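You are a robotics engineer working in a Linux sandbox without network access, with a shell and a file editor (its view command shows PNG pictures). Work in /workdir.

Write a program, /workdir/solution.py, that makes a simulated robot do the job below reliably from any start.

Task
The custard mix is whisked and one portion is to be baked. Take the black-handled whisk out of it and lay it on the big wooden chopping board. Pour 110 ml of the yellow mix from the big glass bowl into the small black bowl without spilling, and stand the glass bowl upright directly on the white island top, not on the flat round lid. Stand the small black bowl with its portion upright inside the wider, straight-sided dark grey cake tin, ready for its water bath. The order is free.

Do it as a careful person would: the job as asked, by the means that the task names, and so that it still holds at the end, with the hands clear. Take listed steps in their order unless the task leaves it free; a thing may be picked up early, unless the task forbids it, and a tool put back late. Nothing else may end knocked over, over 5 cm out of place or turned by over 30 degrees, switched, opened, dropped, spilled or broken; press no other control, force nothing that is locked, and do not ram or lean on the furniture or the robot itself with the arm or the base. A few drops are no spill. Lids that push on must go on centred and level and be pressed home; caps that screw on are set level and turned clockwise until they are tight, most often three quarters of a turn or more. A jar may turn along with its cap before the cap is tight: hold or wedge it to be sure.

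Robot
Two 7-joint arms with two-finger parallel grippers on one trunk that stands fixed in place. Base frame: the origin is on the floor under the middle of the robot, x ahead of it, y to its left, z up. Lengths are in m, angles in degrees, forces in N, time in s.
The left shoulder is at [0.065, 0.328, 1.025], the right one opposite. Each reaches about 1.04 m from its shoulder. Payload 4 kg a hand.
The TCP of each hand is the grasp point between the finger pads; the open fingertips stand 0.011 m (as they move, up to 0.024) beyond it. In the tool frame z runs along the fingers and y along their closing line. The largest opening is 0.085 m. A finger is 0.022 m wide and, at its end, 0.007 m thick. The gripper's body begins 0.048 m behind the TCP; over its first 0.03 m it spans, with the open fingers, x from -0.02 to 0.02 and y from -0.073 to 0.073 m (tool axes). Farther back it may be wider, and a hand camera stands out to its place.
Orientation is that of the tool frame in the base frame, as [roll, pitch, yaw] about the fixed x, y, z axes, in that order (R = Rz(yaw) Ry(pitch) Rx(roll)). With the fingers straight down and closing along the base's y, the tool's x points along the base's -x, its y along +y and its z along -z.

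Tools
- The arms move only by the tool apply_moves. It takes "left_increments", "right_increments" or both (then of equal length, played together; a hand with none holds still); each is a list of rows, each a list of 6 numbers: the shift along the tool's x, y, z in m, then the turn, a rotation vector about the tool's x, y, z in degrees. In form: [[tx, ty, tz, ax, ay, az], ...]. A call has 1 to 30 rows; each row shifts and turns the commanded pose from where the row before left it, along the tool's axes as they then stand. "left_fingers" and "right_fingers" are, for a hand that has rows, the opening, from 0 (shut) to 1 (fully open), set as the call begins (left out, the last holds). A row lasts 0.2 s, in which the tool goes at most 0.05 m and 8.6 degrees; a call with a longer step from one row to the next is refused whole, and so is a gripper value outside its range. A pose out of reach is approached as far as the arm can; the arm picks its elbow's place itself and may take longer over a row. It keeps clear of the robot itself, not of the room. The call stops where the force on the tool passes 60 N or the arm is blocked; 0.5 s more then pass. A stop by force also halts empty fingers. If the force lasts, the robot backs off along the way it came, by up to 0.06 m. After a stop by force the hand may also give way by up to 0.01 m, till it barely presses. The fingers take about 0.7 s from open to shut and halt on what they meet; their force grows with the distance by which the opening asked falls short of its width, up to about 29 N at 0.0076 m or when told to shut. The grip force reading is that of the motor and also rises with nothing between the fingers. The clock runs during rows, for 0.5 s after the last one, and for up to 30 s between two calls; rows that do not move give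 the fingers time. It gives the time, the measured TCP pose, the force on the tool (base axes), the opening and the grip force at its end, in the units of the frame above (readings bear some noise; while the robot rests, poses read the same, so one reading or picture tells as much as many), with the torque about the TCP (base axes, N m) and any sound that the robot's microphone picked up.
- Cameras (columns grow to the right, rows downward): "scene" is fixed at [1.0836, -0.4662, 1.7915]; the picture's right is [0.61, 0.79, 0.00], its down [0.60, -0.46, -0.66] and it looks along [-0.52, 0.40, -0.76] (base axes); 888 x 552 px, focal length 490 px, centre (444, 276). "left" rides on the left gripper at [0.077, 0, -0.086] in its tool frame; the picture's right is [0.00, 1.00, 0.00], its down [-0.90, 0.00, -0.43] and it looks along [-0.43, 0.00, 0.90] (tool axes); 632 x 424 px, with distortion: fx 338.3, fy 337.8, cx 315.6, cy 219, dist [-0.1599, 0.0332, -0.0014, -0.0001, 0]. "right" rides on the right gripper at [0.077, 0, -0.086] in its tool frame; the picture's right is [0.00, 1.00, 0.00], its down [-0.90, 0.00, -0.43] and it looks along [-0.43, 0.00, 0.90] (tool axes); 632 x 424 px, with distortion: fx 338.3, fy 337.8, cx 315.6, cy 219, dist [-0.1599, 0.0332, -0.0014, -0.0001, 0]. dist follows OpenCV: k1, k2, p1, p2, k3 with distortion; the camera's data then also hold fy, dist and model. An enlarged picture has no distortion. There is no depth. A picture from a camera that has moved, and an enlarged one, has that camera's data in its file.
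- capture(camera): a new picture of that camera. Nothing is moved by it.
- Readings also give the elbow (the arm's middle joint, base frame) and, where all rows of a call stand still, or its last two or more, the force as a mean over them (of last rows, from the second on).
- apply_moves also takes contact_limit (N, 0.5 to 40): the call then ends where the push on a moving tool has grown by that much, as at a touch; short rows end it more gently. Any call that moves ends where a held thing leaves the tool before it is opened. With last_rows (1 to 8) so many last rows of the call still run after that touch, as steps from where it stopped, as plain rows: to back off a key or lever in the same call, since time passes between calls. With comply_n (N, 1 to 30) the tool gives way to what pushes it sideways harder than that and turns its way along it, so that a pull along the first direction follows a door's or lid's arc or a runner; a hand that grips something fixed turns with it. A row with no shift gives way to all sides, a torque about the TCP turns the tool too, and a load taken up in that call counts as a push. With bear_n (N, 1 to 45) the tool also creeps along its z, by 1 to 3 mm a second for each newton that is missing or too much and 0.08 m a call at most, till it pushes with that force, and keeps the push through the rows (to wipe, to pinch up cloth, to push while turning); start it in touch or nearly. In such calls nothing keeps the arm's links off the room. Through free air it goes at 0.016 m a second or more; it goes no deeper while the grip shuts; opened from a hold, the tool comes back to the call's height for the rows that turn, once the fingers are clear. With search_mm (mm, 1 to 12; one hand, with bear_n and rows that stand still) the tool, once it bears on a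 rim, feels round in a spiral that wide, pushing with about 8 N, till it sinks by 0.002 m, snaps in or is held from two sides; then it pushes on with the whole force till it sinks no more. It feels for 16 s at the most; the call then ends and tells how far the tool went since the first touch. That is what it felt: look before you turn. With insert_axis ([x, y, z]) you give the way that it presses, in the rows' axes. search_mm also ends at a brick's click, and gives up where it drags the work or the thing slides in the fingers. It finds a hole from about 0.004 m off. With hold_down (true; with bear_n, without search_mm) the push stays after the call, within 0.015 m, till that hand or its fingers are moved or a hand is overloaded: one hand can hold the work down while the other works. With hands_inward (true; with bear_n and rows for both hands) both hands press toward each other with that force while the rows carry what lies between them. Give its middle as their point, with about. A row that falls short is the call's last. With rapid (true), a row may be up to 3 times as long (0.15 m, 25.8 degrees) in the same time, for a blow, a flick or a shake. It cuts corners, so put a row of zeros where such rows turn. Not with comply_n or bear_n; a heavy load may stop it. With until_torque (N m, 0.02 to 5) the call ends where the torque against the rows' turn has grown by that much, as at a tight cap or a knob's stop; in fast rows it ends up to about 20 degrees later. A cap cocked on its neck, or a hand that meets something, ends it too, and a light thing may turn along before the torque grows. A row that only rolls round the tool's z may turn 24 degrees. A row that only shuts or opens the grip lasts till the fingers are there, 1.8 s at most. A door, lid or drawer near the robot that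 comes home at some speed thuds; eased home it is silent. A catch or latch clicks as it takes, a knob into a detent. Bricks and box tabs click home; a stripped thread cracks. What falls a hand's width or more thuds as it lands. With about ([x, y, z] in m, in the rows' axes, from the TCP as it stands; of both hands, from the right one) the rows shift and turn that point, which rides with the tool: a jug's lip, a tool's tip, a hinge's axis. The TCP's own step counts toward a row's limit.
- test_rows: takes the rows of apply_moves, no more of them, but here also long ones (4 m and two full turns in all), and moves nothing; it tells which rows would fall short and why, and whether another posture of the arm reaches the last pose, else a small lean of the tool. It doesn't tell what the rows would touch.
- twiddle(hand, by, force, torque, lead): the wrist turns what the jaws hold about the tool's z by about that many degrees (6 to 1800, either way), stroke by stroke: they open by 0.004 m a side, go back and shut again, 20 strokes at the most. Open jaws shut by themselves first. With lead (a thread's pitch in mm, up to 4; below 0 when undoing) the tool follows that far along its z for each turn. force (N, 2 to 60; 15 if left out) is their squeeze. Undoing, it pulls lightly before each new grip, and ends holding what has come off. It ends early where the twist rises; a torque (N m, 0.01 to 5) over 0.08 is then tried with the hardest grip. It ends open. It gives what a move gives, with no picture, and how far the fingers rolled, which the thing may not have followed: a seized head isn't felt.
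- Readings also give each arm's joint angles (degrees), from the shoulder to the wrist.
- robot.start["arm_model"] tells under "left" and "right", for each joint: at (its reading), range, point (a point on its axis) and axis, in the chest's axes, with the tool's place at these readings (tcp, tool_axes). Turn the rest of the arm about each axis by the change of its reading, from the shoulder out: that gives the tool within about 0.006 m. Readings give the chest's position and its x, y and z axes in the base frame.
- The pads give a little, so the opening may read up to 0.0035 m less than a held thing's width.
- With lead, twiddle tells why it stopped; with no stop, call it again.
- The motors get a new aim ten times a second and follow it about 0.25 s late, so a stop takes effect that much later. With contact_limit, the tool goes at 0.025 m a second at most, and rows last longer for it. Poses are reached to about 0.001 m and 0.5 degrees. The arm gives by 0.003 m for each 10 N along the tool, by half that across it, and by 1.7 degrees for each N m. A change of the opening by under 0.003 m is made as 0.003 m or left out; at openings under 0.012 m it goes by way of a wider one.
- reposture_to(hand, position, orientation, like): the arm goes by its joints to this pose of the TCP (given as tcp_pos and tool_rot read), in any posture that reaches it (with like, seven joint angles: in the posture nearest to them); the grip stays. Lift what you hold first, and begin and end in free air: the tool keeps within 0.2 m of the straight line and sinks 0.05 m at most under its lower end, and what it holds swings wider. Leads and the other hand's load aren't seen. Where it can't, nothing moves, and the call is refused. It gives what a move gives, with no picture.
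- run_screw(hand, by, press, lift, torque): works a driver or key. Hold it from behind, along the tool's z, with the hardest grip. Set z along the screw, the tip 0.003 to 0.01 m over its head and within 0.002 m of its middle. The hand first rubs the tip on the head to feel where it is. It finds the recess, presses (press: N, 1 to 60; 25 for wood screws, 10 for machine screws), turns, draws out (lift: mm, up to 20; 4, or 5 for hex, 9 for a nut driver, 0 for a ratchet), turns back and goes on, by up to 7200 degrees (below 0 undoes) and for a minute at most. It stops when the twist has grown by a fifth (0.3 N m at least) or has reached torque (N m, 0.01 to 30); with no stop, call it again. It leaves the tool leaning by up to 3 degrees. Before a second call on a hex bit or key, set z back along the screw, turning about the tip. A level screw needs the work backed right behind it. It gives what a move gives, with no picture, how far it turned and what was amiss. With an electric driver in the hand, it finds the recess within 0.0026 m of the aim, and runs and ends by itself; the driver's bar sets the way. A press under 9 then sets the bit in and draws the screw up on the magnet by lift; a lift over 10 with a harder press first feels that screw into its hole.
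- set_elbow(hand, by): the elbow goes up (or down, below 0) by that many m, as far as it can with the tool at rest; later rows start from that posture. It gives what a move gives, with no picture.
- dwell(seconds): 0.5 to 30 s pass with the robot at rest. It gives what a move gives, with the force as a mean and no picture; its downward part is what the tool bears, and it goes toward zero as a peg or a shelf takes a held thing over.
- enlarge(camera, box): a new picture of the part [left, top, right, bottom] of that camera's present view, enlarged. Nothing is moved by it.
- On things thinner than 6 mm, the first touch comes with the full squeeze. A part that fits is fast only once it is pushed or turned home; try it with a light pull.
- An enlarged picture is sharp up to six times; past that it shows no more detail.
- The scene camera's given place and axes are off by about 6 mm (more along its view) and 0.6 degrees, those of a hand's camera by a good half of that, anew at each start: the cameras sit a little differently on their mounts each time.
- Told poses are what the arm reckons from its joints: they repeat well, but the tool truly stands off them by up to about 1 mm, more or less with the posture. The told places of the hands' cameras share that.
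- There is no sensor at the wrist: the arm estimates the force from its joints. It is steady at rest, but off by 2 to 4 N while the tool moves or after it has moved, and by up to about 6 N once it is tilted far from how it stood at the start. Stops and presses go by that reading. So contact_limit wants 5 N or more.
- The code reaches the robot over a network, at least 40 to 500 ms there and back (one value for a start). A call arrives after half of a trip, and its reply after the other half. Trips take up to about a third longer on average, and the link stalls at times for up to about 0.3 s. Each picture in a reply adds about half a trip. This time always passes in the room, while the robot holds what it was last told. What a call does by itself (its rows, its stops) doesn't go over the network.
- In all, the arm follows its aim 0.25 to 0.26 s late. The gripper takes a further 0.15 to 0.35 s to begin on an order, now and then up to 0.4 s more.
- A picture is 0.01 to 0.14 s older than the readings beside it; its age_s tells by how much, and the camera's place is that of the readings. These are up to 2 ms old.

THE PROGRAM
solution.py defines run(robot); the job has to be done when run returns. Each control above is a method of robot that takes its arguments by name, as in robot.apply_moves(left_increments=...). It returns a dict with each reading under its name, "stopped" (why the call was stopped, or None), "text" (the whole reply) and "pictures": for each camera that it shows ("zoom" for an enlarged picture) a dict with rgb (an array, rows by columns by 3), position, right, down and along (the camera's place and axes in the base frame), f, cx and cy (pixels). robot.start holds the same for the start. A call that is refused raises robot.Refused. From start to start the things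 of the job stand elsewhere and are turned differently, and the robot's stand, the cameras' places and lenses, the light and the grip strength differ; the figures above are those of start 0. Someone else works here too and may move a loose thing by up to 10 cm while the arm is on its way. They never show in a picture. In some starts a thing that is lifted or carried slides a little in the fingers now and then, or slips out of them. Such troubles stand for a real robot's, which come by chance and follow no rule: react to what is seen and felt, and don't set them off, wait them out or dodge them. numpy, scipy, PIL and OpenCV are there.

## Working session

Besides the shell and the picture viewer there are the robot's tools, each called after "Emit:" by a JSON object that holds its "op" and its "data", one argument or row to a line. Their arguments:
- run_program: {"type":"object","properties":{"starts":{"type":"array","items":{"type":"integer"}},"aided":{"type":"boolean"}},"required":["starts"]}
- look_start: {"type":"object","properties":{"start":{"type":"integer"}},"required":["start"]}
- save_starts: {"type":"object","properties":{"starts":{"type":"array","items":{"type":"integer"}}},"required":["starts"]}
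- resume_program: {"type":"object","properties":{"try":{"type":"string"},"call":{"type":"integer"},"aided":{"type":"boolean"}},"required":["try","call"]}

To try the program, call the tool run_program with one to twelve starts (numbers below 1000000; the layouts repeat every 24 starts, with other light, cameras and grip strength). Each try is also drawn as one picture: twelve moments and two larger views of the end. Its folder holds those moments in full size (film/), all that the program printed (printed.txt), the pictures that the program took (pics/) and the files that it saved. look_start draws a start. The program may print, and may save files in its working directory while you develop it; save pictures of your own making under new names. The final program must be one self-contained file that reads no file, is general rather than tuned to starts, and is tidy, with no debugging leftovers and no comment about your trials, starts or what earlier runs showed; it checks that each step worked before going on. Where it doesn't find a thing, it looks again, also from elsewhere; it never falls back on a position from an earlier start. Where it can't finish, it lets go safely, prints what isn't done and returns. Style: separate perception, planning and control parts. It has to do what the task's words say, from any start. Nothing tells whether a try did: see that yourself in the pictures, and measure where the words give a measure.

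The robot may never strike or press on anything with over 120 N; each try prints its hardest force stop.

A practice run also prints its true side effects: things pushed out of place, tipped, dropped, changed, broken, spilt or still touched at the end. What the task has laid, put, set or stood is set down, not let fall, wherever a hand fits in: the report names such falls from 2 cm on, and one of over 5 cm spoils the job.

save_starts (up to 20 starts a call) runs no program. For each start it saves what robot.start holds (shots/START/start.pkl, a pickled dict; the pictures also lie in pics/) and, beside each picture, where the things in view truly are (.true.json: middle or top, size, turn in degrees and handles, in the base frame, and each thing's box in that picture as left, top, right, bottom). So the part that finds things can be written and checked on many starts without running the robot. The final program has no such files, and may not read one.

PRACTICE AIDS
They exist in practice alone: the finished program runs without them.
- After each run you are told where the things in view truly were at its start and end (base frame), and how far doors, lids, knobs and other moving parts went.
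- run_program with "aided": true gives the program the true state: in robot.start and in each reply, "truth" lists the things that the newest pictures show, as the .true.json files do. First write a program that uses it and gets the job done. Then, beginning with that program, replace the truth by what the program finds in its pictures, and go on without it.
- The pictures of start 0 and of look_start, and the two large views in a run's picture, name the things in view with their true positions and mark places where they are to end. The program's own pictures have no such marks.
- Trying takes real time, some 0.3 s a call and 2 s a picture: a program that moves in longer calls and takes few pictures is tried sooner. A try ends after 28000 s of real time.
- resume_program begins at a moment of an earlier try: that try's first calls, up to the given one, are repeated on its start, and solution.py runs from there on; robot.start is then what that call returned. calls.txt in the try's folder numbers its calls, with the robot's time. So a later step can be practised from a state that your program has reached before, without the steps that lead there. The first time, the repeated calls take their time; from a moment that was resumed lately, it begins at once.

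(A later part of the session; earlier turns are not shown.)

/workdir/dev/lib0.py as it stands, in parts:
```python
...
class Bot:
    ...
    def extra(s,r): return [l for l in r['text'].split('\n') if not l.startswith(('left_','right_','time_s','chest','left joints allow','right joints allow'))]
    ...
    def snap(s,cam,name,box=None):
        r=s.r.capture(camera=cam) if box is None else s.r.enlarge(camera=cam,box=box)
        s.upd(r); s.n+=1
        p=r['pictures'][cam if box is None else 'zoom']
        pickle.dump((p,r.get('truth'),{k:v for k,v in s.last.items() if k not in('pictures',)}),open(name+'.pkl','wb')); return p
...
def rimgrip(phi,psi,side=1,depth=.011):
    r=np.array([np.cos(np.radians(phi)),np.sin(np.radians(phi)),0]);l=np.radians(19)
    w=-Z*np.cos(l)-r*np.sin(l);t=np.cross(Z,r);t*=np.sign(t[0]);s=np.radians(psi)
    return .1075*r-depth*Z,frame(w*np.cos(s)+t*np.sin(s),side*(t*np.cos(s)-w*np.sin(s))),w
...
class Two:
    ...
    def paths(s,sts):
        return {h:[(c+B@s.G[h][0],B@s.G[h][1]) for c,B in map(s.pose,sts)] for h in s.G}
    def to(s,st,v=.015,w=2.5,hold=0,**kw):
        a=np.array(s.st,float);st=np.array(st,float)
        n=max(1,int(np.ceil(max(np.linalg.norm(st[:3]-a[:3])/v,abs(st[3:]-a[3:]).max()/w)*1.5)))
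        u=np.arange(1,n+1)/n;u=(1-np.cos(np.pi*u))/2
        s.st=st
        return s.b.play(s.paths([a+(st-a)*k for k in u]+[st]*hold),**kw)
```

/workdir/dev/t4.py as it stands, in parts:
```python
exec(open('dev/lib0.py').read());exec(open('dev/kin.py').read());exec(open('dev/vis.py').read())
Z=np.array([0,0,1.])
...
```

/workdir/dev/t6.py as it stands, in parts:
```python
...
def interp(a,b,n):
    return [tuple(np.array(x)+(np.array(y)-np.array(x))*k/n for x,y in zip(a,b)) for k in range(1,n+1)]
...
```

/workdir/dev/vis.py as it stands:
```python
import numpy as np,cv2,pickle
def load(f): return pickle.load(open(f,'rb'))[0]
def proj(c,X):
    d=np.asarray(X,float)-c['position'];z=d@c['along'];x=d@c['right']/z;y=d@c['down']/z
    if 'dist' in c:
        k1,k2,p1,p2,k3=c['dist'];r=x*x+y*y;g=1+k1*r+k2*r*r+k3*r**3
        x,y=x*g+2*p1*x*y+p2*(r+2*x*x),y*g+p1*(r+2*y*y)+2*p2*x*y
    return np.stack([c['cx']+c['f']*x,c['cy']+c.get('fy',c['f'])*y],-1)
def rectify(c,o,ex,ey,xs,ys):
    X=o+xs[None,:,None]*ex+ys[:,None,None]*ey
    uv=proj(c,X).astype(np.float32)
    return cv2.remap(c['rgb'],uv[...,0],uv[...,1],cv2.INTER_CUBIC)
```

View /workdir/dev/m.png

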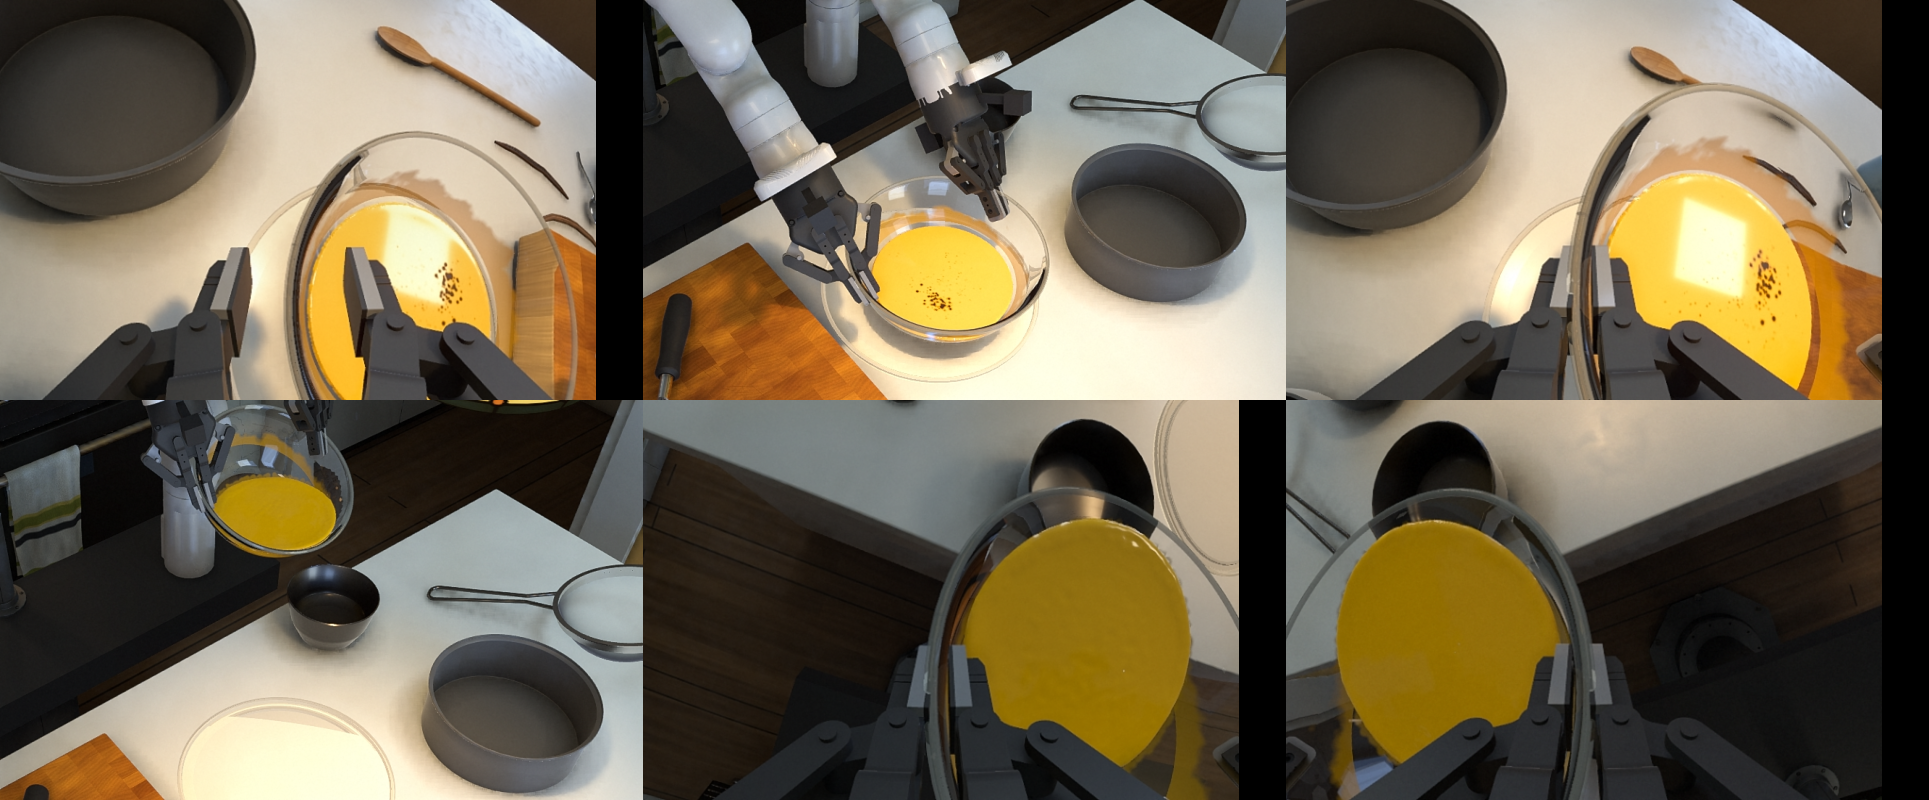

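```bash
cd /workdir; cat > dev/e5.py <<'E'
def run(robot):
    b=Bot(robot); T=b.truth
    k=np.array([.466,.264,.981])
    G={'left':rimgrip(105,45),'right':rimgrip(-105,45)}
    W=Two(b,G); W.st=[k[0]-.028,k[1],1.05,0,24]
    for h,ps in W.paths([W.st]).items(): b.cmd[h]=ps[0]
    b.say=lambda h:None
    for th in np.arange(26,40.1,1):
        W.to([k[0]-.022,k[1],1.03,0,th],w=.5,hold=3)
        b.snap('left',f'L{th:.0f}a',[380,0,632,168])
        r=robot.dwell(seconds=4)
        b.snap('left',f'L{th:.0f}b',[380,0,632,168]); b.snap('right',f'R{th:.0f}b',[0,0,252,168])
        print(th,r['time_s'],r['left_mean force'],r['right_mean force'],b.truth['glass mixing bowl']['centre'],b.truth['glass mixing bowl']['tilt'],b.extra(r))
    W.to([k[0]-.022,k[1],1.03,0,25],w=2,hold=3)
    b.snap('left',f'Lend',[380,0,632,168]); b.snap('right',f'Rend',[0,0,252,168])
    b.snap('scene','end',[440,130,620,260])
E
cat dev/lib0.py dev/e5.py > solution.py
```

```text
(no output)
```

Emit:
{"op": "resume_program", "data": {
  "try": "005_start0",
  "call": 39,
  "aided": true
}}

```text
start 0: the program ran to its end; ended at 206 s after 79 calls; force stops 0; side effects: mixing bowl is still touched; picture: runs/006_start0/film.png
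truly, at the start (base frame, m): whisk middle [0.572, 0.028, 0.999], turned 11.0 degrees; big chopping board top [0.612, -0.322, 0.959], turned 90.0 degrees; glass mixing bowl middle [0.647, 0.038, 0.96], turned 90.0 degrees; black bowl middle [0.466, 0.264, 0.945], turned -165.0 degrees; island top [0.83, 0.02, 0.91], turned 90.0 degrees; cake tin top [0.74, 0.31, 0.914], turned 90.0 degrees; bowl lid middle [0.632, 0.036, 0.915], turned 90.0 degrees; chopping board middle [0.612, -0.322, 0.935], turned 89.0 degrees
truly, at the end (base frame, m): whisk middle [0.61, -0.322, 0.983], turned -39.0 degrees; big chopping board top [0.612, -0.322, 0.959], turned 90.0 degrees; glass mixing bowl middle [0.317, 0.264, 1.039], turned 90.0 degrees; black bowl middle [0.466, 0.264, 0.945], turned -165.0 degrees; island top [0.83, 0.02, 0.91], turned 90.0 degrees; cake tin top [0.74, 0.31, 0.914], turned 90.0 degrees; bowl lid middle [0.631, 0.036, 0.915], turned 90.0 degrees; sieve middle [0.675, 0.531, 0.932], turned -153.0 degrees
26.0 90.4 [0.36, 5.6, -6.15] [0.2, -5.03, -7.05] [0.317, 0.264, 1.039] 29 []
27.0 98.2 [-0.29, 4.49, -7.3] [-0.48, -4.86, -6.89] [0.317, 0.264, 1.042] 30 []
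28.0 106.1 [1.27, 4.35, -6.98] [-0.42, -5.11, -8.24] [0.317, 0.264, 1.044] 31 []
29.0 114.0 [0.15, 5.49, -6.76] [-0.71, -5.65, -8.22] [0.317, 0.264, 1.046] 32 []
30.0 121.8 [0.35, 5.5, -7.08] [-1.19, -5.1, -8.19] [0.318, 0.264, 1.049] 33 []
31.0 129.7 [0.88, 6.28, -6.87] [-0.94, -3.45, -7.91] [0.318, 0.264, 1.051] 34 []
32.0 137.5 [-0.39, 5.06, -5.91] [-1.65, -4.38, -7.83] [0.318, 0.264, 1.054] 35 []
33.0 145.2 [0.11, 5.95, -5.59] [-1.94, -5.04, -7.63] [0.319, 0.264, 1.056] 36 []
34.0 153.0 [-0.1, 4.88, -6.23] [0.54, -4.54, -6.79] [0.32, 0.264, 1.058] 37 []
35.0 160.8 [-0.48, 3.8, -5.77] [0.24, -4.57, -6.48] [0.32, 0.264, 1.061] 38 []
36.0 168.7 [0.2, 5.42, -5.63] [-0.22, -4.59, -6.9] [0.32, 0.264, 1.063] 39 []
37.0 176.5 [-1.28, 5.69, -4.68] [-1.8, -5.55, -6.87] [0.322, 0.264, 1.065] 40 []
38.0 184.3 [-0.77, 5.04, -4.73] [-1.05, -4.3, -6.55] [0.322, 0.264, 1.068] 41 []
39.0 192.1 [-0.86, 5.02, -6.47] [-1.11, -3.83, -6.7] [0.323, 0.265, 1.07] 42 []
40.0 200.0 [0.29, 3.95, -5.7] [-0.97, -4.06, -7.29] [0.324, 0.264, 1.072] 43 []
```

```bash
cd /workdir; cat > dev/pm.py <<'E'
import sys,cv2,numpy as np,pickle
out,cols,H,d=sys.argv[1],int(sys.argv[2]),int(sys.argv[3]),sys.argv[4]
ims=[]
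for n in sys.argv[5:]:
    i=pickle.load(open(f'{d}/{n}.pkl','rb'))[0]['rgb'][...,::-1]
    i=cv2.resize(i,(int(i.shape[1]*H/i.shape[0]),H),interpolation=cv2.INTER_AREA).copy()
    cv2.putText(i,n,(5,18),0,.6,(0,0,255),2);ims.append(i)
W=max(i.shape[1] for i in ims)
ims=[np.pad(i,((0,0),(0,W-i.shape[1]),(0,0))) for i in ims]
while len(ims)%cols: ims.append(np.zeros_like(ims[0]))
cv2.imwrite(out,np.vstack([np.hstack(ims[k:k+cols]) for k in range(0,len(ims),cols)]))
E
python3 dev/pm.py dev/m.png 4 280 runs/006_start0 L29b L30b L31a L31b L32a L32b L33a L33b L34b L35a L35b L36b L38b L40a L40b end
```

```text
(no output)
```

View /workdir/dev/m.png

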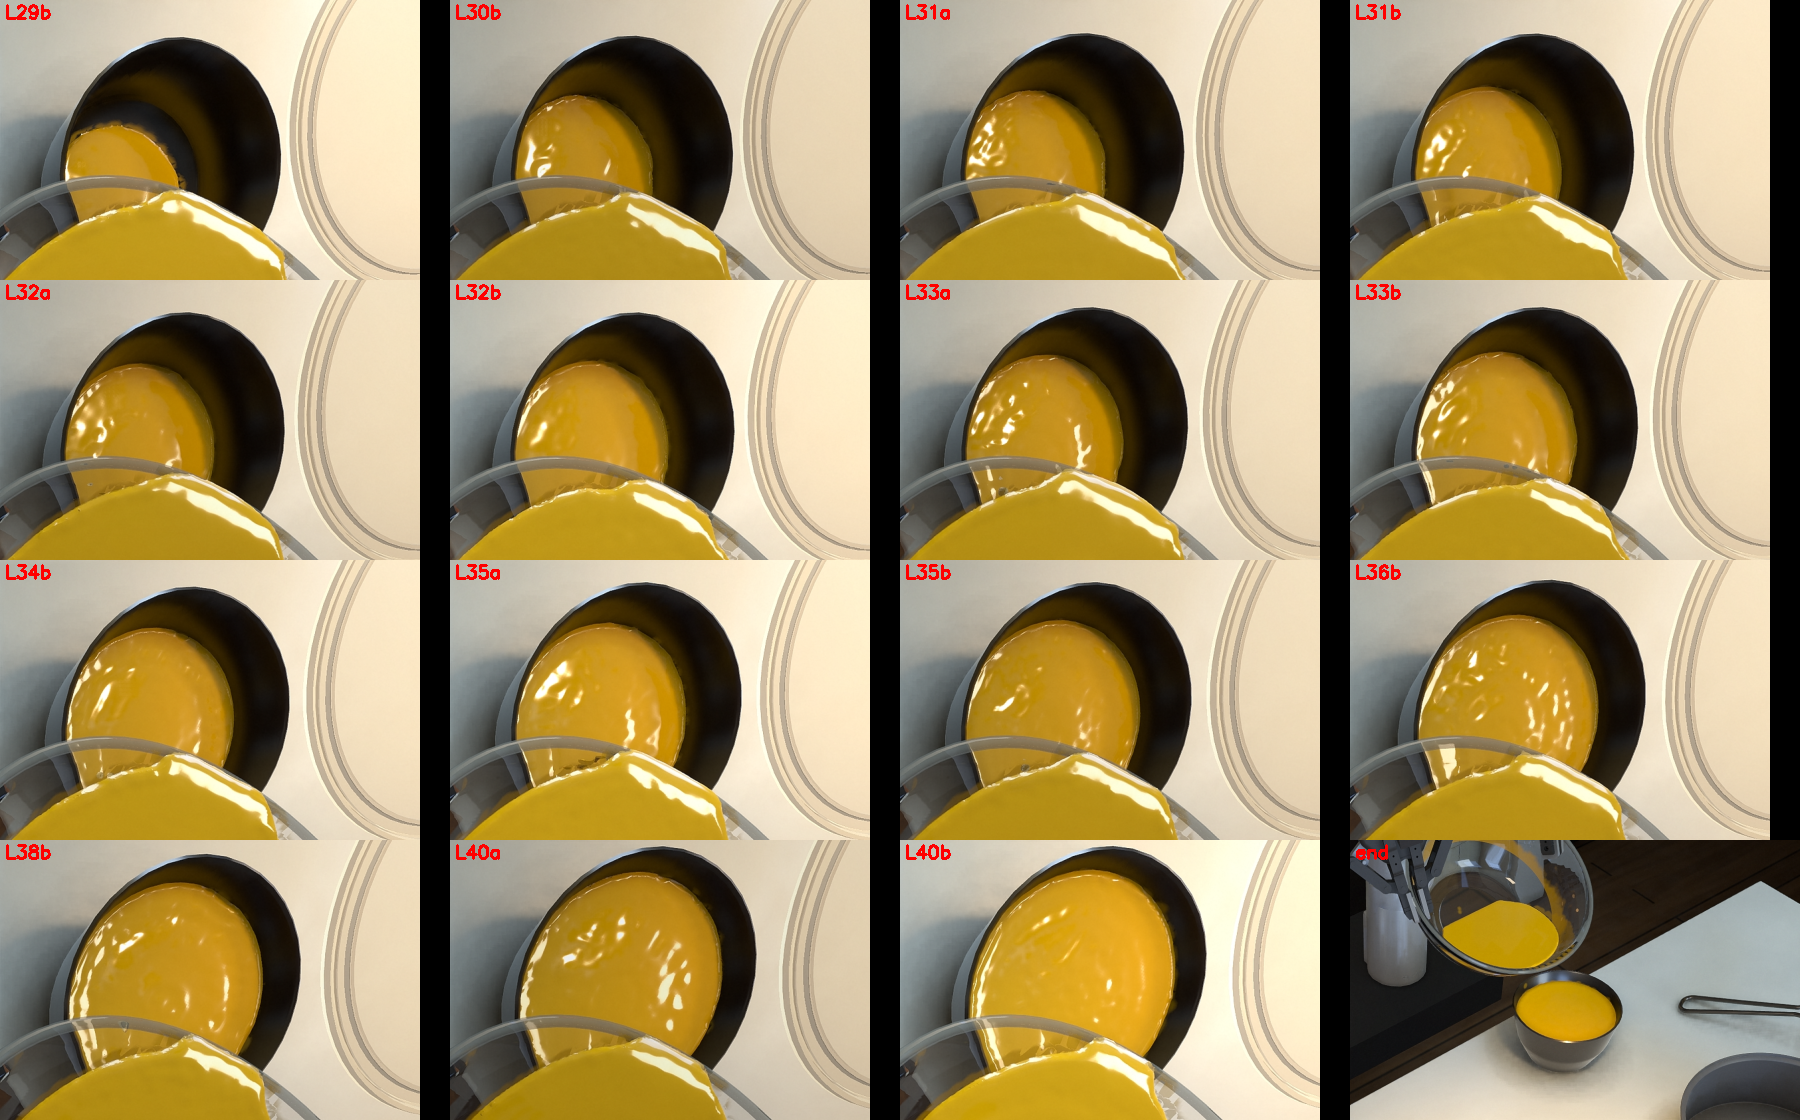

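```bash
cd /workdir; python3 dev/pm.py dev/m.png 2 421 runs/006_start0 L28b R28b L29a R29b L32b R32b
```

```text
(no output)
```

View /workdir/dev/m.png

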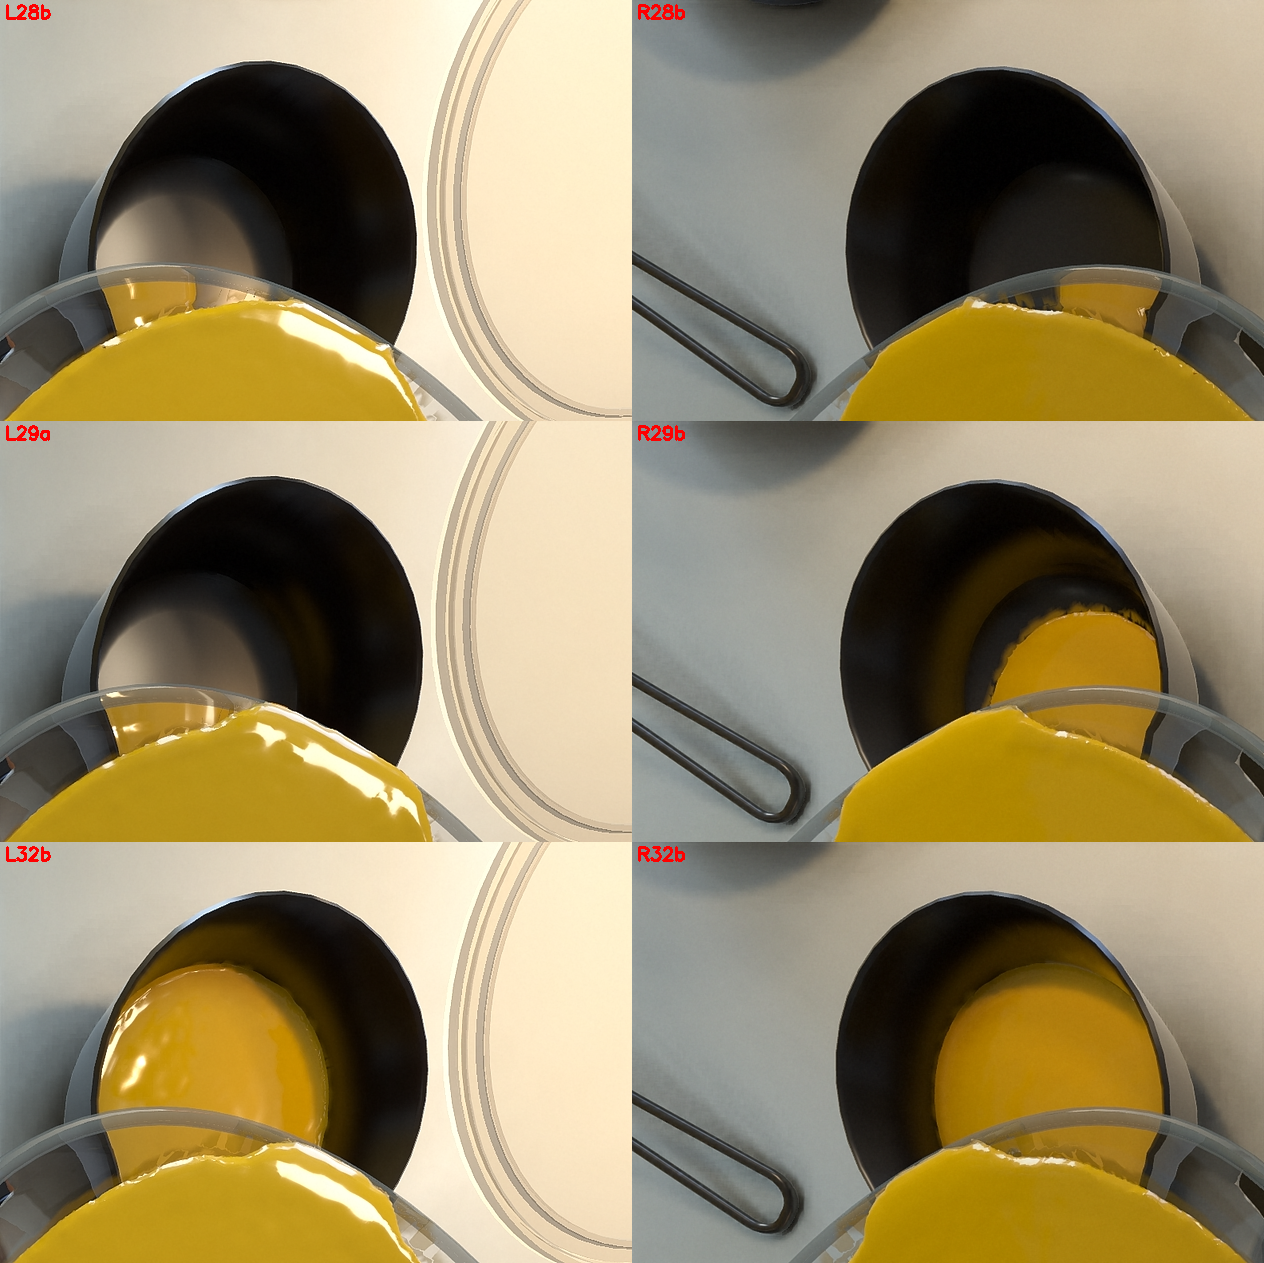

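```bash
cd /workdir; cat >> dev/vis.py <<'E'
from scipy.optimize import least_squares
from scipy.ndimage import gaussian_filter1d, map_coordinates
Z=np.array([0,0,1.])
def sample(c,img,X):
    uv=proj(c,X);return map_coordinates(img,[uv[...,1],uv[...,0]],order=1,cval=np.nan)
def radial(a): return np.stack([np.cos(a),np.sin(a),0*a],-1)
def edges(c,img,cen,r,ang,w,step=.0002,sig=2):
    ds=np.arange(-w,w,step);X=cen+(r+ds)[None,:,None]*radial(ang)[:,None,:]
    g=gaussian_filter1d(sample(c,img,X),sig,axis=1,order=1,mode='nearest');g=np.nan_to_num(g)
    k=g[:,1:-1].argmax(1)+1;i=np.arange(len(ang));a,b,d=g[i,k-1],g[i,k],g[i,k+1]
    off=ds[k]+step*np.clip(.5*(a-d)/np.minimum(a-2*b+d,-1e-9),-1,1)
    return cen+(r+off)[:,None]*radial(ang)-c['position'],b
def res(c,rays,cen,r):
    P=c['position']+rays*((cen[2]-c['position'][2])/rays[:,2])[:,None]
    return np.linalg.norm((P-cen)[:,:2],axis=1)-r
E
cat > dev/t7.py <<'E'
exec(open('dev/vis.py').read())
np.set_printoptions(suppress=True,precision=1,linewidth=150)
R=.0637
def rim(c,sg):
    img=np.log(c['rgb'].astype(np.float32)[...,2]+20);cen=np.array([.466,.264,.981]);ang=np.radians(np.arange(-105,45,2))*sg
    for w in(.008,.003,.0015):
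        rays,s=edges(c,img,cen,R,ang,w)
        f=least_squares(lambda x:res(c,rays,x,R),cen,loss='cauchy',f_scale=.0003);cen=f.x
    return cen,np.median(abs(f.fun))
def liq(c,sg,cen):
    a=c['rgb'].astype(np.float32);img=-(a[...,0]+a[...,1]-2*a[...,2]*0)/2;ang=np.radians(np.arange(-70,20,2))*sg
    best=None
    for z in np.arange(-.068,-.008,.001):
        r=np.interp(z,[-.068,-.06,-.045,0],[.03,.042,.05,.061])
        s=np.nanmean(sample(c,img,cen+z*Z+(r+.002)*radial(ang))-sample(c,img,cen+z*Z+(r-.002)*radial(ang)))
        if best is None or s>best[0]: best=(s,z,r)
    rays,s=edges(c,img,cen+best[1]*Z,best[2],ang,.005)
    return rays,best[1:]
for n in [f'{t}b' for t in range(29,41)]+['end']:
    D=[]
    for h,sg in(('L',1),('R',-1)):
        c=load(f'runs/006_start0/{h}{n}.pkl');cen,e=rim(c,sg);rays,x0=liq(c,sg,cen);D.append((c,cen,rays,e))
    f=least_squares(lambda x:np.hstack([res(c,rays,cen+x[0]*Z,x[1]) for c,cen,rays,e in D]),x0,loss='cauchy',f_scale=.0005)
    each=[least_squares(lambda x:res(c,rays,cen+x[0]*Z,f.x[1]),[f.x[0]],loss='cauchy',f_scale=.0005).x[0]*1e3 for c,cen,rays,e in D]
    print(n,D[0][1]*1e3,D[1][1]*1e3,np.round(D[0][3]*1e3,2),'z,r',f.x*1e3,np.round(np.median(abs(f.fun))*1e3,2),np.array(each))
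E
python3 dev/t7.py
cat > dev/e6.py <<'E'
def run(robot):
    b=Bot(robot); T=b.truth
    k=np.array([.466,.264,.981])
    G={'left':rimgrip(105,45),'right':rimgrip(-105,45)}
    W=Two(b,G); W.st=[k[0]-.028,k[1],1.05,0,24]
    for h,ps in W.paths([W.st]).items(): b.cmd[h]=ps[0]
    b.say=lambda h:None
    W.to([k[0]+.125,k[1],1.06,0,20])
    for th in (26,28,30,31,32):
        W.to([k[0]+.125,k[1],1.06,0,th],w=.5,hold=3)
        b.snap('scene',f'S{th:.0f}a',[470,150,650,270])
        r=robot.dwell(seconds=4)
    W.to([k[0]+.125,k[1],1.06,0,20],w=2,hold=3)
    b.snap('left',f'Lend'); 
E
cat dev/lib0.py dev/e6.py > solution.py
```

```text
29b [468.  261.  977.8] [469.9 268.4 977. ] 0.07 z,r [-45.3  35.4] 0.7 [-45.5 -45.2]
30b [467.9 261.2 978.2] [469.2 268.2 977.4] 0.08 z,r [-40.4  51.2] 0.52 [-40.8 -40.1]
31b [467.7 260.8 977.8] [469.7 268.3 977.1] 0.07 z,r [-38.   54.1] 0.12 [-38. -38.]
32b [467.5 261.4 978.3] [469.4 268.1 977.4] 0.07 z,r [-34.   54.9] 0.18 [-33.8 -34.2]
33b [468.2 260.7 977.8] [469.5 268.3 977.2] 0.07 z,r [-29.4  54.2] 0.29 [-29.4 -29.5]
34b [467.8 260.9 977.8] [469.3 268.6 977.3] 0.07 z,r [-26.7  55.3] 0.23 [-26.4 -27. ]
35b [467.8 261.1 977.7] [469.  268.2 977.4] 0.06 z,r [-24.9  56.7] 0.16 [-24.7 -25. ]
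36b [467.8 260.8 977.7] [468.9 268.  977.5] 0.07 z,r [-22.3  57.1] 0.11 [-22.2 -22.3]
37b [467.8 260.8 977.7] [469.  268.5 977.3] 0.07 z,r [-18.7  56.8] 0.18 [-18.6 -18.8]
38b [467.5 261.1 977.8] [468.8 268.3 977.2] 0.06 z,r [-17.2  58.4] 0.23 [-17.  -17.4]
39b [467.4 261.2 977.7] [468.8 268.3 977.3] 0.08 z,r [-15.5  58.5] 0.23 [-15.5 -15.5]
40b [467.2 260.9 977.6] [468.4 268.3 977.3] 0.08 z,r [-10.3  56.4] 0.52 [-10.5 -10.3]
end [468.2 260.8 978. ] [470.3 268.4 977.2] 0.07 z,r [-13.8  59.6] 0.11 [-13.8 -13.8]
```

Emit:
{"op": "resume_program", "data": {
  "try": "005_start0",
  "call": 39,
  "aided": true
}}

```text
start 0: the program ran to its end; ended at 130 s after 18 calls; force stops 0; side effects: spilled 118 ml or g; mixing bowl is still touched; something was spilt; picture: runs/007_start0/film.png
truly, at the start (base frame, m): whisk middle [0.572, 0.028, 0.999], turned 11.0 degrees; big chopping board top [0.612, -0.322, 0.959], turned 90.0 degrees; glass mixing bowl middle [0.647, 0.038, 0.96], turned 90.0 degrees; black bowl middle [0.466, 0.264, 0.945], turned -165.0 degrees; island top [0.83, 0.02, 0.91], turned 90.0 degrees; cake tin top [0.74, 0.31, 0.914], turned 90.0 degrees; bowl lid middle [0.632, 0.036, 0.915], turned 90.0 degrees; chopping board middle [0.612, -0.322, 0.935], turned 89.0 degrees
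truly, at the end (base frame, m): whisk middle [0.61, -0.322, 0.983], turned -39.0 degrees; big chopping board top [0.612, -0.322, 0.959], turned 90.0 degrees; glass mixing bowl middle [0.462, 0.264, 1.055], turned 90.0 degrees; black bowl middle [0.466, 0.264, 0.945], turned -165.0 degrees; island top [0.83, 0.02, 0.91], turned 90.0 degrees; cake tin top [0.74, 0.31, 0.914], turned 90.0 degrees; bowl lid middle [0.631, 0.036, 0.915], turned 90.0 degrees; sieve middle [0.675, 0.531, 0.932], turned -153.0 degrees; cake tin middle [0.74, 0.31, 0.947], turned 90.0 degrees
```

```bash
cd /workdir; python3 dev/pm.py dev/m.png 3 380 runs/007_start0 S28a S30a S31a S32a Lend
```

```text
(no output)
```

View /workdir/dev/m.png

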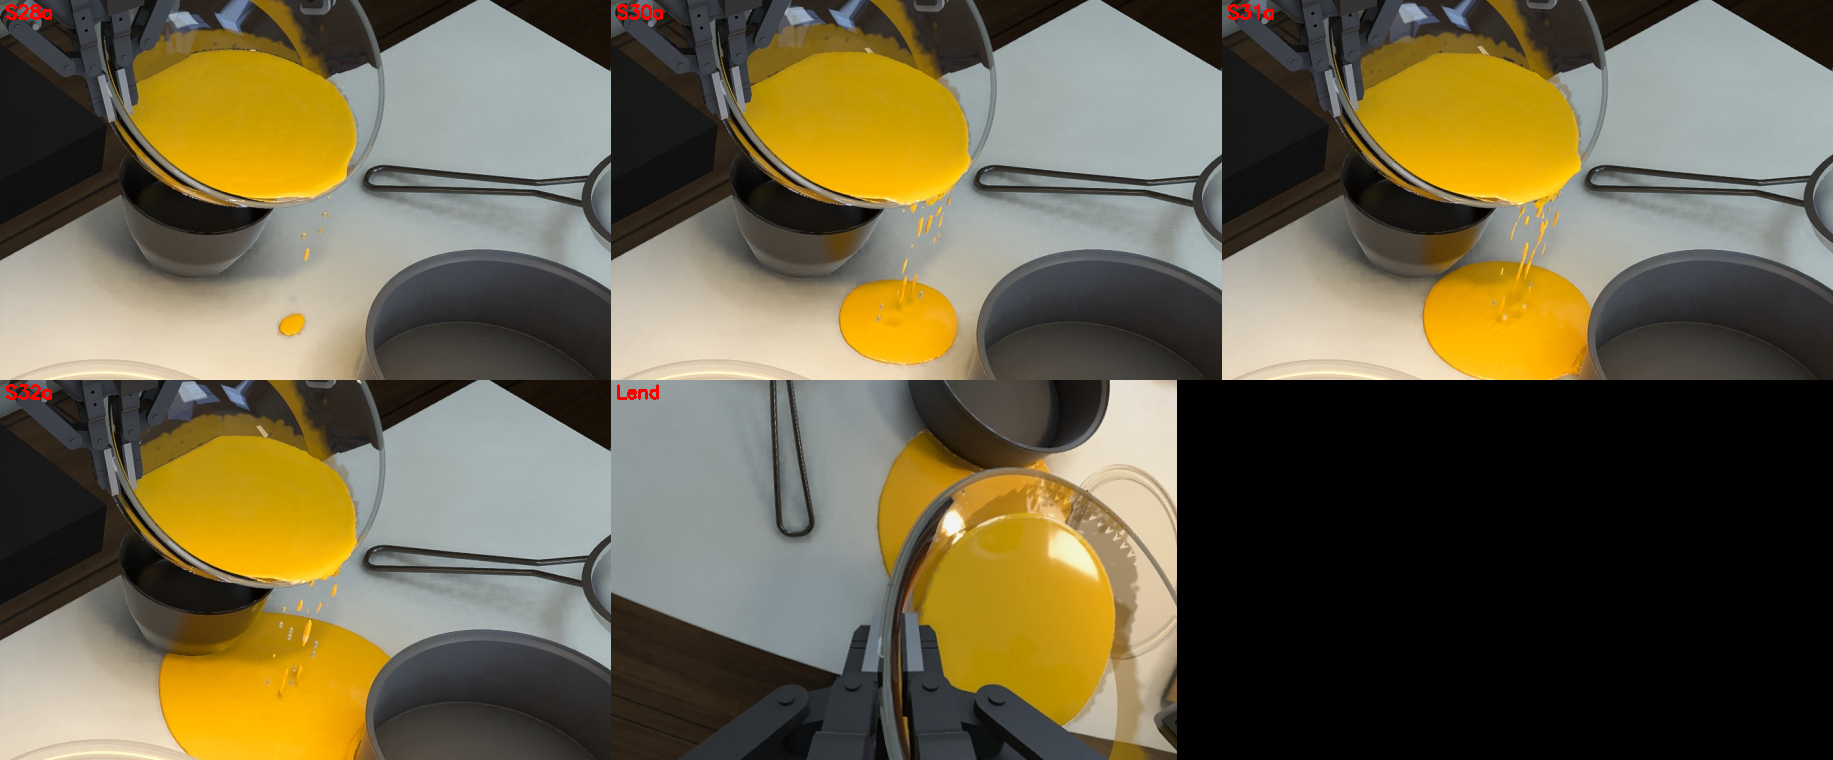

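```bash
cd /workdir; cat > dev/t8.py <<'E'
exec(open('dev/vis.py').read())
import json
np.set_printoptions(suppress=True,precision=2,linewidth=170)
c=load('runs/007_start0/S28a.pkl');u,v=292*552/380,324*552/380
d=c['along']+c['right']*(u-c['cx'])/c['f']+c['down']*(v-c['cy'])/c['f'];print('drop',(c['position']+d*(.91-c['position'][2])/d[2])*1e3)
u,v=212*552/380,184*552/380
for i in range(12):
    s=pickle.load(open(f'shots/{i}/start.pkl','rb'));T={x['name']:x for x in json.load(open(f'shots/{i}/pics/000_scene.true.json'))['things']}
    g=np.array(T['glass mixing bowl']['centre']);B=np.array(T['big chopping board']['top']);rng=np.random.default_rng(0)
    for cam in('scene','right'):
        c=s['pictures'][cam];o=[]
        for cen,r in((g-[0,0,.012],.05),(B,.12),(g+[.2,0,-.05] if cam=='scene' else g+[-.19,-.1,-.05],.03)):
            X=cen+np.c_[rng.uniform(-r,r,(300,2)),np.zeros(300)]
            p=np.stack([sample(c,c['rgb'][...,k].astype(float),X) for k in range(3)],1);p=p[np.isfinite(p[:,0])&(p[:,0]>60)]
            o.append(f"{np.median(p,0).astype(int)} G/R {np.percentile(p[:,1]/p[:,0],[15,85])} B/G {np.percentile(p[:,2]/p[:,1],[15,85])}" if len(p) else '-')
        print(i,cam[0],' | '.join(o))
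out=[]
for f in('preL','upL','upR','t24L'):
    c=load(f'runs/005_start0/{f}.pkl');im=c['rgb'];im=im[40:300,250:632] if f[-1]=='L' else im[40:300,0:382]
    out.append(cv2.resize(im,None,fx=2.2,fy=2.2,interpolation=cv2.INTER_CUBIC))
cv2.imwrite('dev/m.png',np.vstack([np.hstack(out[:2]),np.hstack(out[2:])])[...,::-1])
E
python3 dev/t8.py
```

```text
drop [588.72 271.18 910.  ]
0 s [253 204  61] G/R [0.75 0.88] B/G [0.21 0.38] | [144  81  23] G/R [0.53 0.58] B/G [0.25 0.32] | [254 254 234] G/R [1. 1.] B/G [0.91 0.93]
0 r [241 184  70] G/R [0.72 0.83] B/G [0.25 0.61] | [137  76  28] G/R [0.54 0.58] B/G [0.34 0.42] | [206 185 153] G/R [0.89 0.9 ] B/G [0.82 0.85]
1 s [235 185  61] G/R [0.72 0.85] B/G [0.23 0.41] | [138  76  20] G/R [0.52 0.57] B/G [0.23 0.3 ] | [234 227 202] G/R [0.97 0.97] B/G [0.89 0.89]
1 r [253 192  71] G/R [0.71 0.85] B/G [0.22 0.67] | [154  87  31] G/R [0.53 0.58] B/G [0.33 0.43] | [234 207 170] G/R [0.88 0.89] B/G [0.81 0.83]
2 s [251 186  63] G/R [0.71 0.8 ] B/G [0.25 0.56] | [151  82  23] G/R [0.52 0.57] B/G [0.26 0.33] | [254 248 225] G/R [0.97 0.98] B/G [0.91 0.91]
2 r [250 187  72] G/R [0.7 0.8] B/G [0.26 0.59] | [137  75  26] G/R [0.53 0.57] B/G [0.31 0.41] | [196 177 155] G/R [0.89 0.91] B/G [0.86 0.89]
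3 s [254 210  68] G/R [0.75 0.9 ] B/G [0.27 0.41] | [157  90  29] G/R [0.54 0.59] B/G [0.29 0.36] | [254 254 245] G/R [1. 1.] B/G [0.96 0.97]
3 r [236 192  79] G/R [0.74 0.86] B/G [0.3  0.53] | [141  79  32] G/R [0.55 0.59] B/G [0.36 0.46] | [202 185 165] G/R [0.91 0.92] B/G [0.88 0.9 ]
4 s [253 209  86] G/R [0.77 0.9 ] B/G [0.34 0.5 ] | [143  80  25] G/R [0.53 0.58] B/G [0.27 0.35] | [254 254 241] G/R [1. 1.] B/G [0.94 0.95]
4 r [248 199  82] G/R [0.73 0.86] B/G [0.27 0.66] | [150  85  34] G/R [0.55 0.6 ] B/G [0.36 0.46] | [219 199 171] G/R [0.91 0.92] B/G [0.85 0.87]
5 s [254 209  78] G/R [0.77 0.9 ] B/G [0.29 0.49] | [158  93  33] G/R [0.56 0.61] B/G [0.33 0.41] | [254 254 254] G/R [1. 1.] B/G [1. 1.]
5 r [254 212  82] G/R [0.75 0.88] B/G [0.28 0.6 ] | [150  86  37] G/R [0.56 0.6 ] B/G [0.38 0.52] | [216 195 173] G/R [0.9  0.91] B/G [0.87 0.89]
6 s [253 198  64] G/R [0.72 0.87] B/G [0.22 0.42] | [144  79  21] G/R [0.52 0.57] B/G [0.24 0.31] | [254 248 219] G/R [0.97 0.98] B/G [0.88 0.89]
6 r [254 223  90] G/R [0.79 0.93] B/G [0.33 0.63] | [168  86  30] G/R [0.49 0.53] B/G [0.31 0.39] | [243 201 162] G/R [0.82 0.84] B/G [0.8  0.82]
7 s [227 183  77] G/R [0.74 0.88] B/G [0.3  0.51] | [137  73  19] G/R [0.5  0.55] B/G [0.22 0.3 ] | [230 223 206] G/R [0.97 0.97] B/G [0.92 0.93]
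7 r [227 191  88] G/R [0.74 0.9 ] B/G [0.29 0.55] | [133  77  29] G/R [0.55 0.59] B/G [0.33 0.44] | [202 184 156] G/R [0.91 0.92] B/G [0.83 0.86]
8 s [253 222  94] G/R [0.81 0.95] B/G [0.34 0.48] | [151  84  26] G/R [0.53 0.57] B/G [0.27 0.35] | [254 254 251] G/R [1. 1.] B/G [0.98 1.  ]
8 r [254 208  82] G/R [0.71 0.88] B/G [0.25 0.64] | [150  84  33] G/R [0.53 0.58] B/G [0.35 0.46] | [222 196 167] G/R [0.88 0.89] B/G [0.84 0.87]
9 s [253 215  87] G/R [0.79 0.93] B/G [0.31 0.56] | [162  87  26] G/R [0.51 0.55] B/G [0.26 0.33] | [254 254 245] G/R [1. 1.] B/G [0.95 0.98]
9 r [253 195  74] G/R [0.72 0.86] B/G [0.25 0.67] | [152  84  32] G/R [0.53 0.58] B/G [0.33 0.44] | [227 199 164] G/R [0.87 0.89] B/G [0.81 0.84]
10 s [240 195  84] G/R [0.76 0.88] B/G [0.35 0.49] | [145  80  26] G/R [0.52 0.58] B/G [0.29 0.37] | [241 236 228] G/R [0.98 0.99] B/G [0.96 0.97]
10 r [233 197  91] G/R [0.77 0.9 ] B/G [0.38 0.73] | [134  81  35] G/R [0.57 0.61] B/G [0.39 0.5 ] | [204 190 172] G/R [0.93 0.94] B/G [0.89 0.92]
11 s [253 192  60] G/R [0.7  0.82] B/G [0.23 0.37] | [145  77  20] G/R [0.5  0.56] B/G [0.23 0.3 ] | [254 241 218] G/R [0.94 0.95] B/G [0.9  0.91]
11 r [242 191  73] G/R [0.74 0.83] B/G [0.29 0.59] | [130  74  27] G/R [0.55 0.59] B/G [0.33 0.42] | [188 172 151] G/R [0.91 0.93] B/G [0.86 0.89]
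```

View /workdir/dev/m.png

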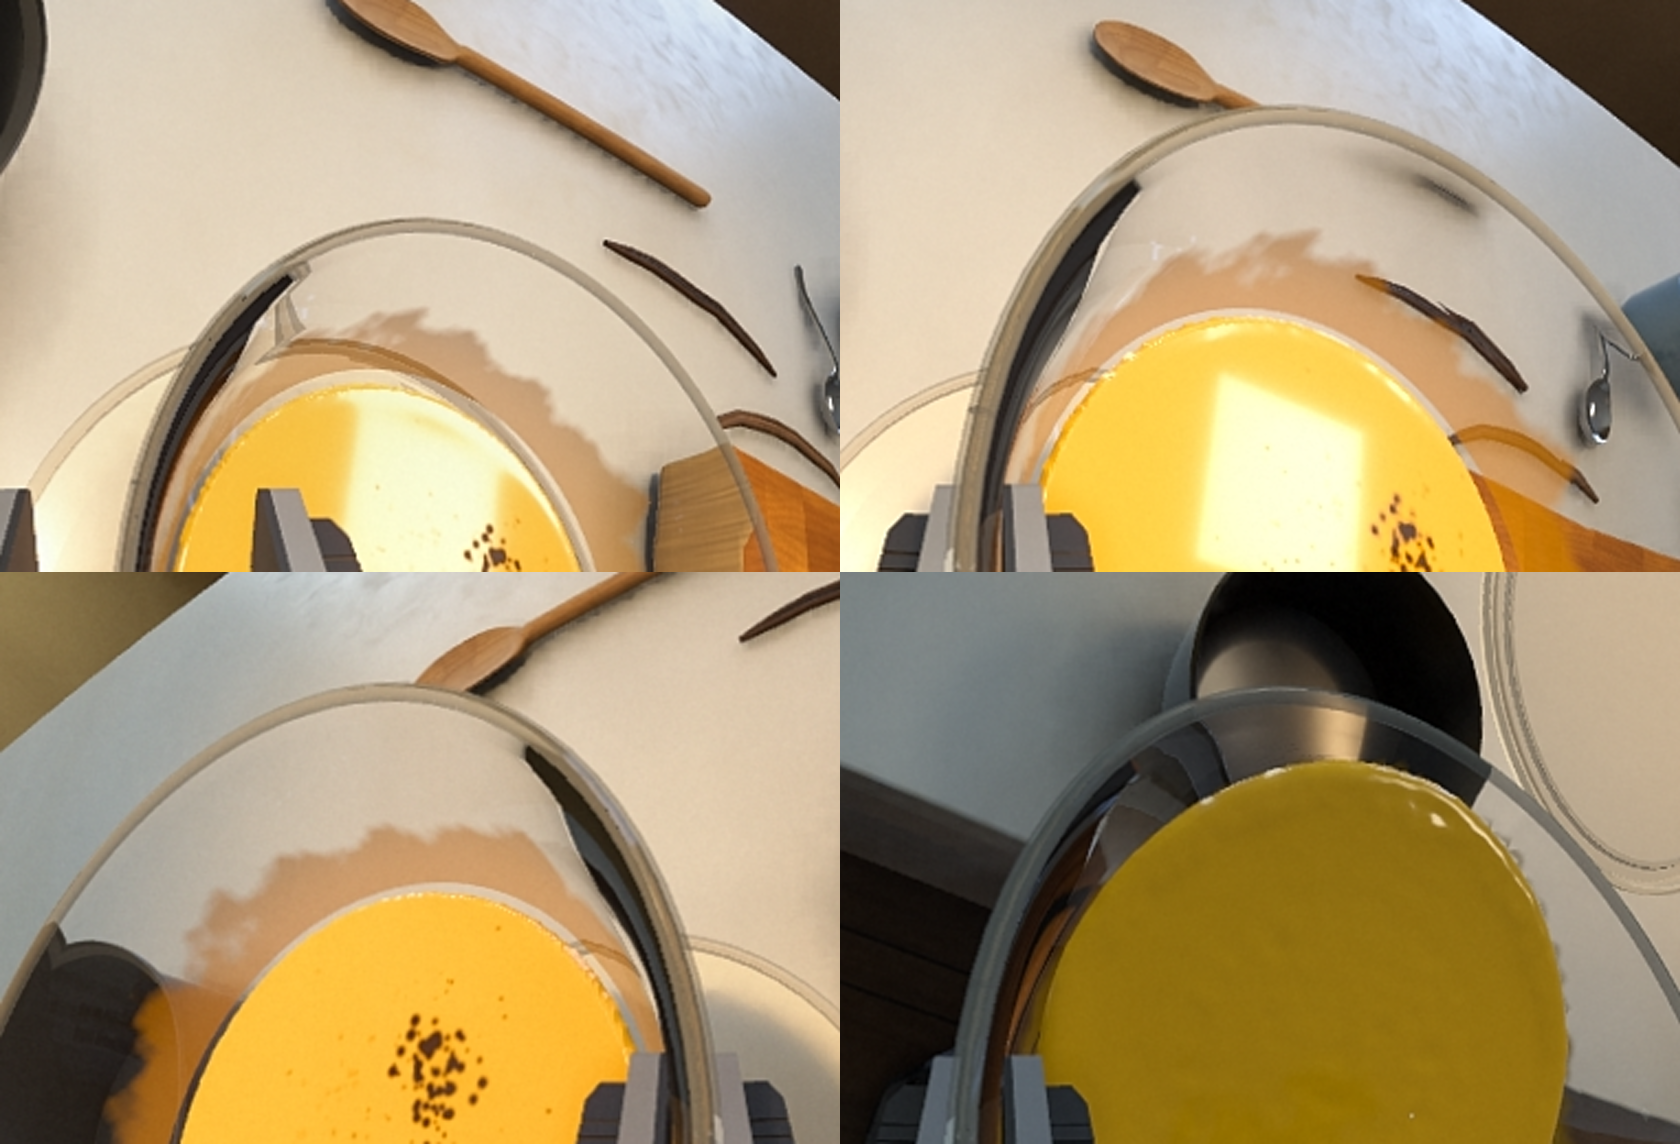

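```bash
cd /workdir; ls -l --time-style=full-iso dev/e?.py dev/t?.py runs/*/printed.txt | awk '{print $7,$9}' | sort | cut -c1-8,19-
```

```text
04:23:07 dev/e1.py
04:24:54 runs/002_start0/printed.txt
04:26:52 dev/t1.py
04:27:51 dev/t2.py
04:28:03 dev/e2.py
04:31:58 runs/003_start0/printed.txt
04:32:43 dev/t3.py
04:33:06 dev/e3.py
04:38:18 runs/004_start0/printed.txt
04:41:15 dev/t4.py
04:41:31 dev/t5.py
04:42:19 dev/t6.py
04:42:53 dev/e4.py
04:46:32 runs/005_start0/printed.txt
04:50:10 dev/e5.py
06:15:09 runs/006_start0/printed.txt
06:23:51 dev/t7.py
06:23:53 dev/e6.py
06:24:48 runs/007_start0/printed.txt
06:52:31 dev/t8.py
```

```bash
cd /workdir; for r in 005 006 007; do echo $r; ls -l --time-style=full-iso runs/${r}_start0/* runs/${r}_start0/pics/*.png runs/${r}_start0/film/* 2>/dev/null| awk 'NF>8{print substr($7,1,8),$9}' | sort | sed 's/runs.*start0.//' | awk '{a[NR]=$0} END{for(i=1;i<=NR;i+=int(NR/10)+1) printf "%s; ", a[i]; print a[NR]}'; done; cat runs/007_start0/calls.txt | tail -19 | tr '\n' ';'
```

```text
005
00:00:00 00_26s.png; 00:00:00 036_zoom.json; 00:00:00 042_right.json; 00:00:00 049_left.png; 00:00:00 08_75s.png; 00:00:00 film/01_42s.png; 00:00:00 film/08_75s.png; 00:00:00 pics/038_zoom.png; 04:43:24 solution.py; 04:45:43 over.pkl; 04:46:32 t24R.pkl
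006
00:00:00 00_26s.png; 00:00:00 069_zoom.png; 00:00:00 08_153s.png; 00:00:00 110_zoom.json; 00:00:00 131_zoom.json; 00:00:00 film/03_82s.png; 00:00:00 pics/081_zoom.png; 00:00:00 pics/125_zoom.png; 05:06:36 L29b.pkl; 05:51:54 L37a.pkl; 06:18:05 end.pkl
007
00:00:00 00_82s.png; 00:00:00 053_right.png; 00:00:00 065_zoom.json; 00:00:00 073_zoom.png; 00:00:00 10_126s.png; 00:00:00 film/02_92s.png; 00:00:00 film/08_119s.png; 00:00:00 pics/061_zoom.png; 06:24:48 solution.py; 06:47:41 Lend.pkl; 06:47:41 Lend.pkl
39 82.6 s capture;40 86.7 s apply_moves;41 91.7 s apply_moves;42 91.9 s enlarge;43 96.8 s dwell;44 99.4 s apply_moves;45 99.6 s enlarge;46 104.5 s dwell;47 107.0 s apply_moves;48 107.4 s enlarge;49 112.2 s dwell;50 114.2 s apply_moves;51 114.4 s enlarge;52 119.3 s dwell;53 121.2 s apply_moves;54 121.5 s enlarge;55 126.4 s dwell;56 129.6 s apply_moves;57 129.8 s capture;
```

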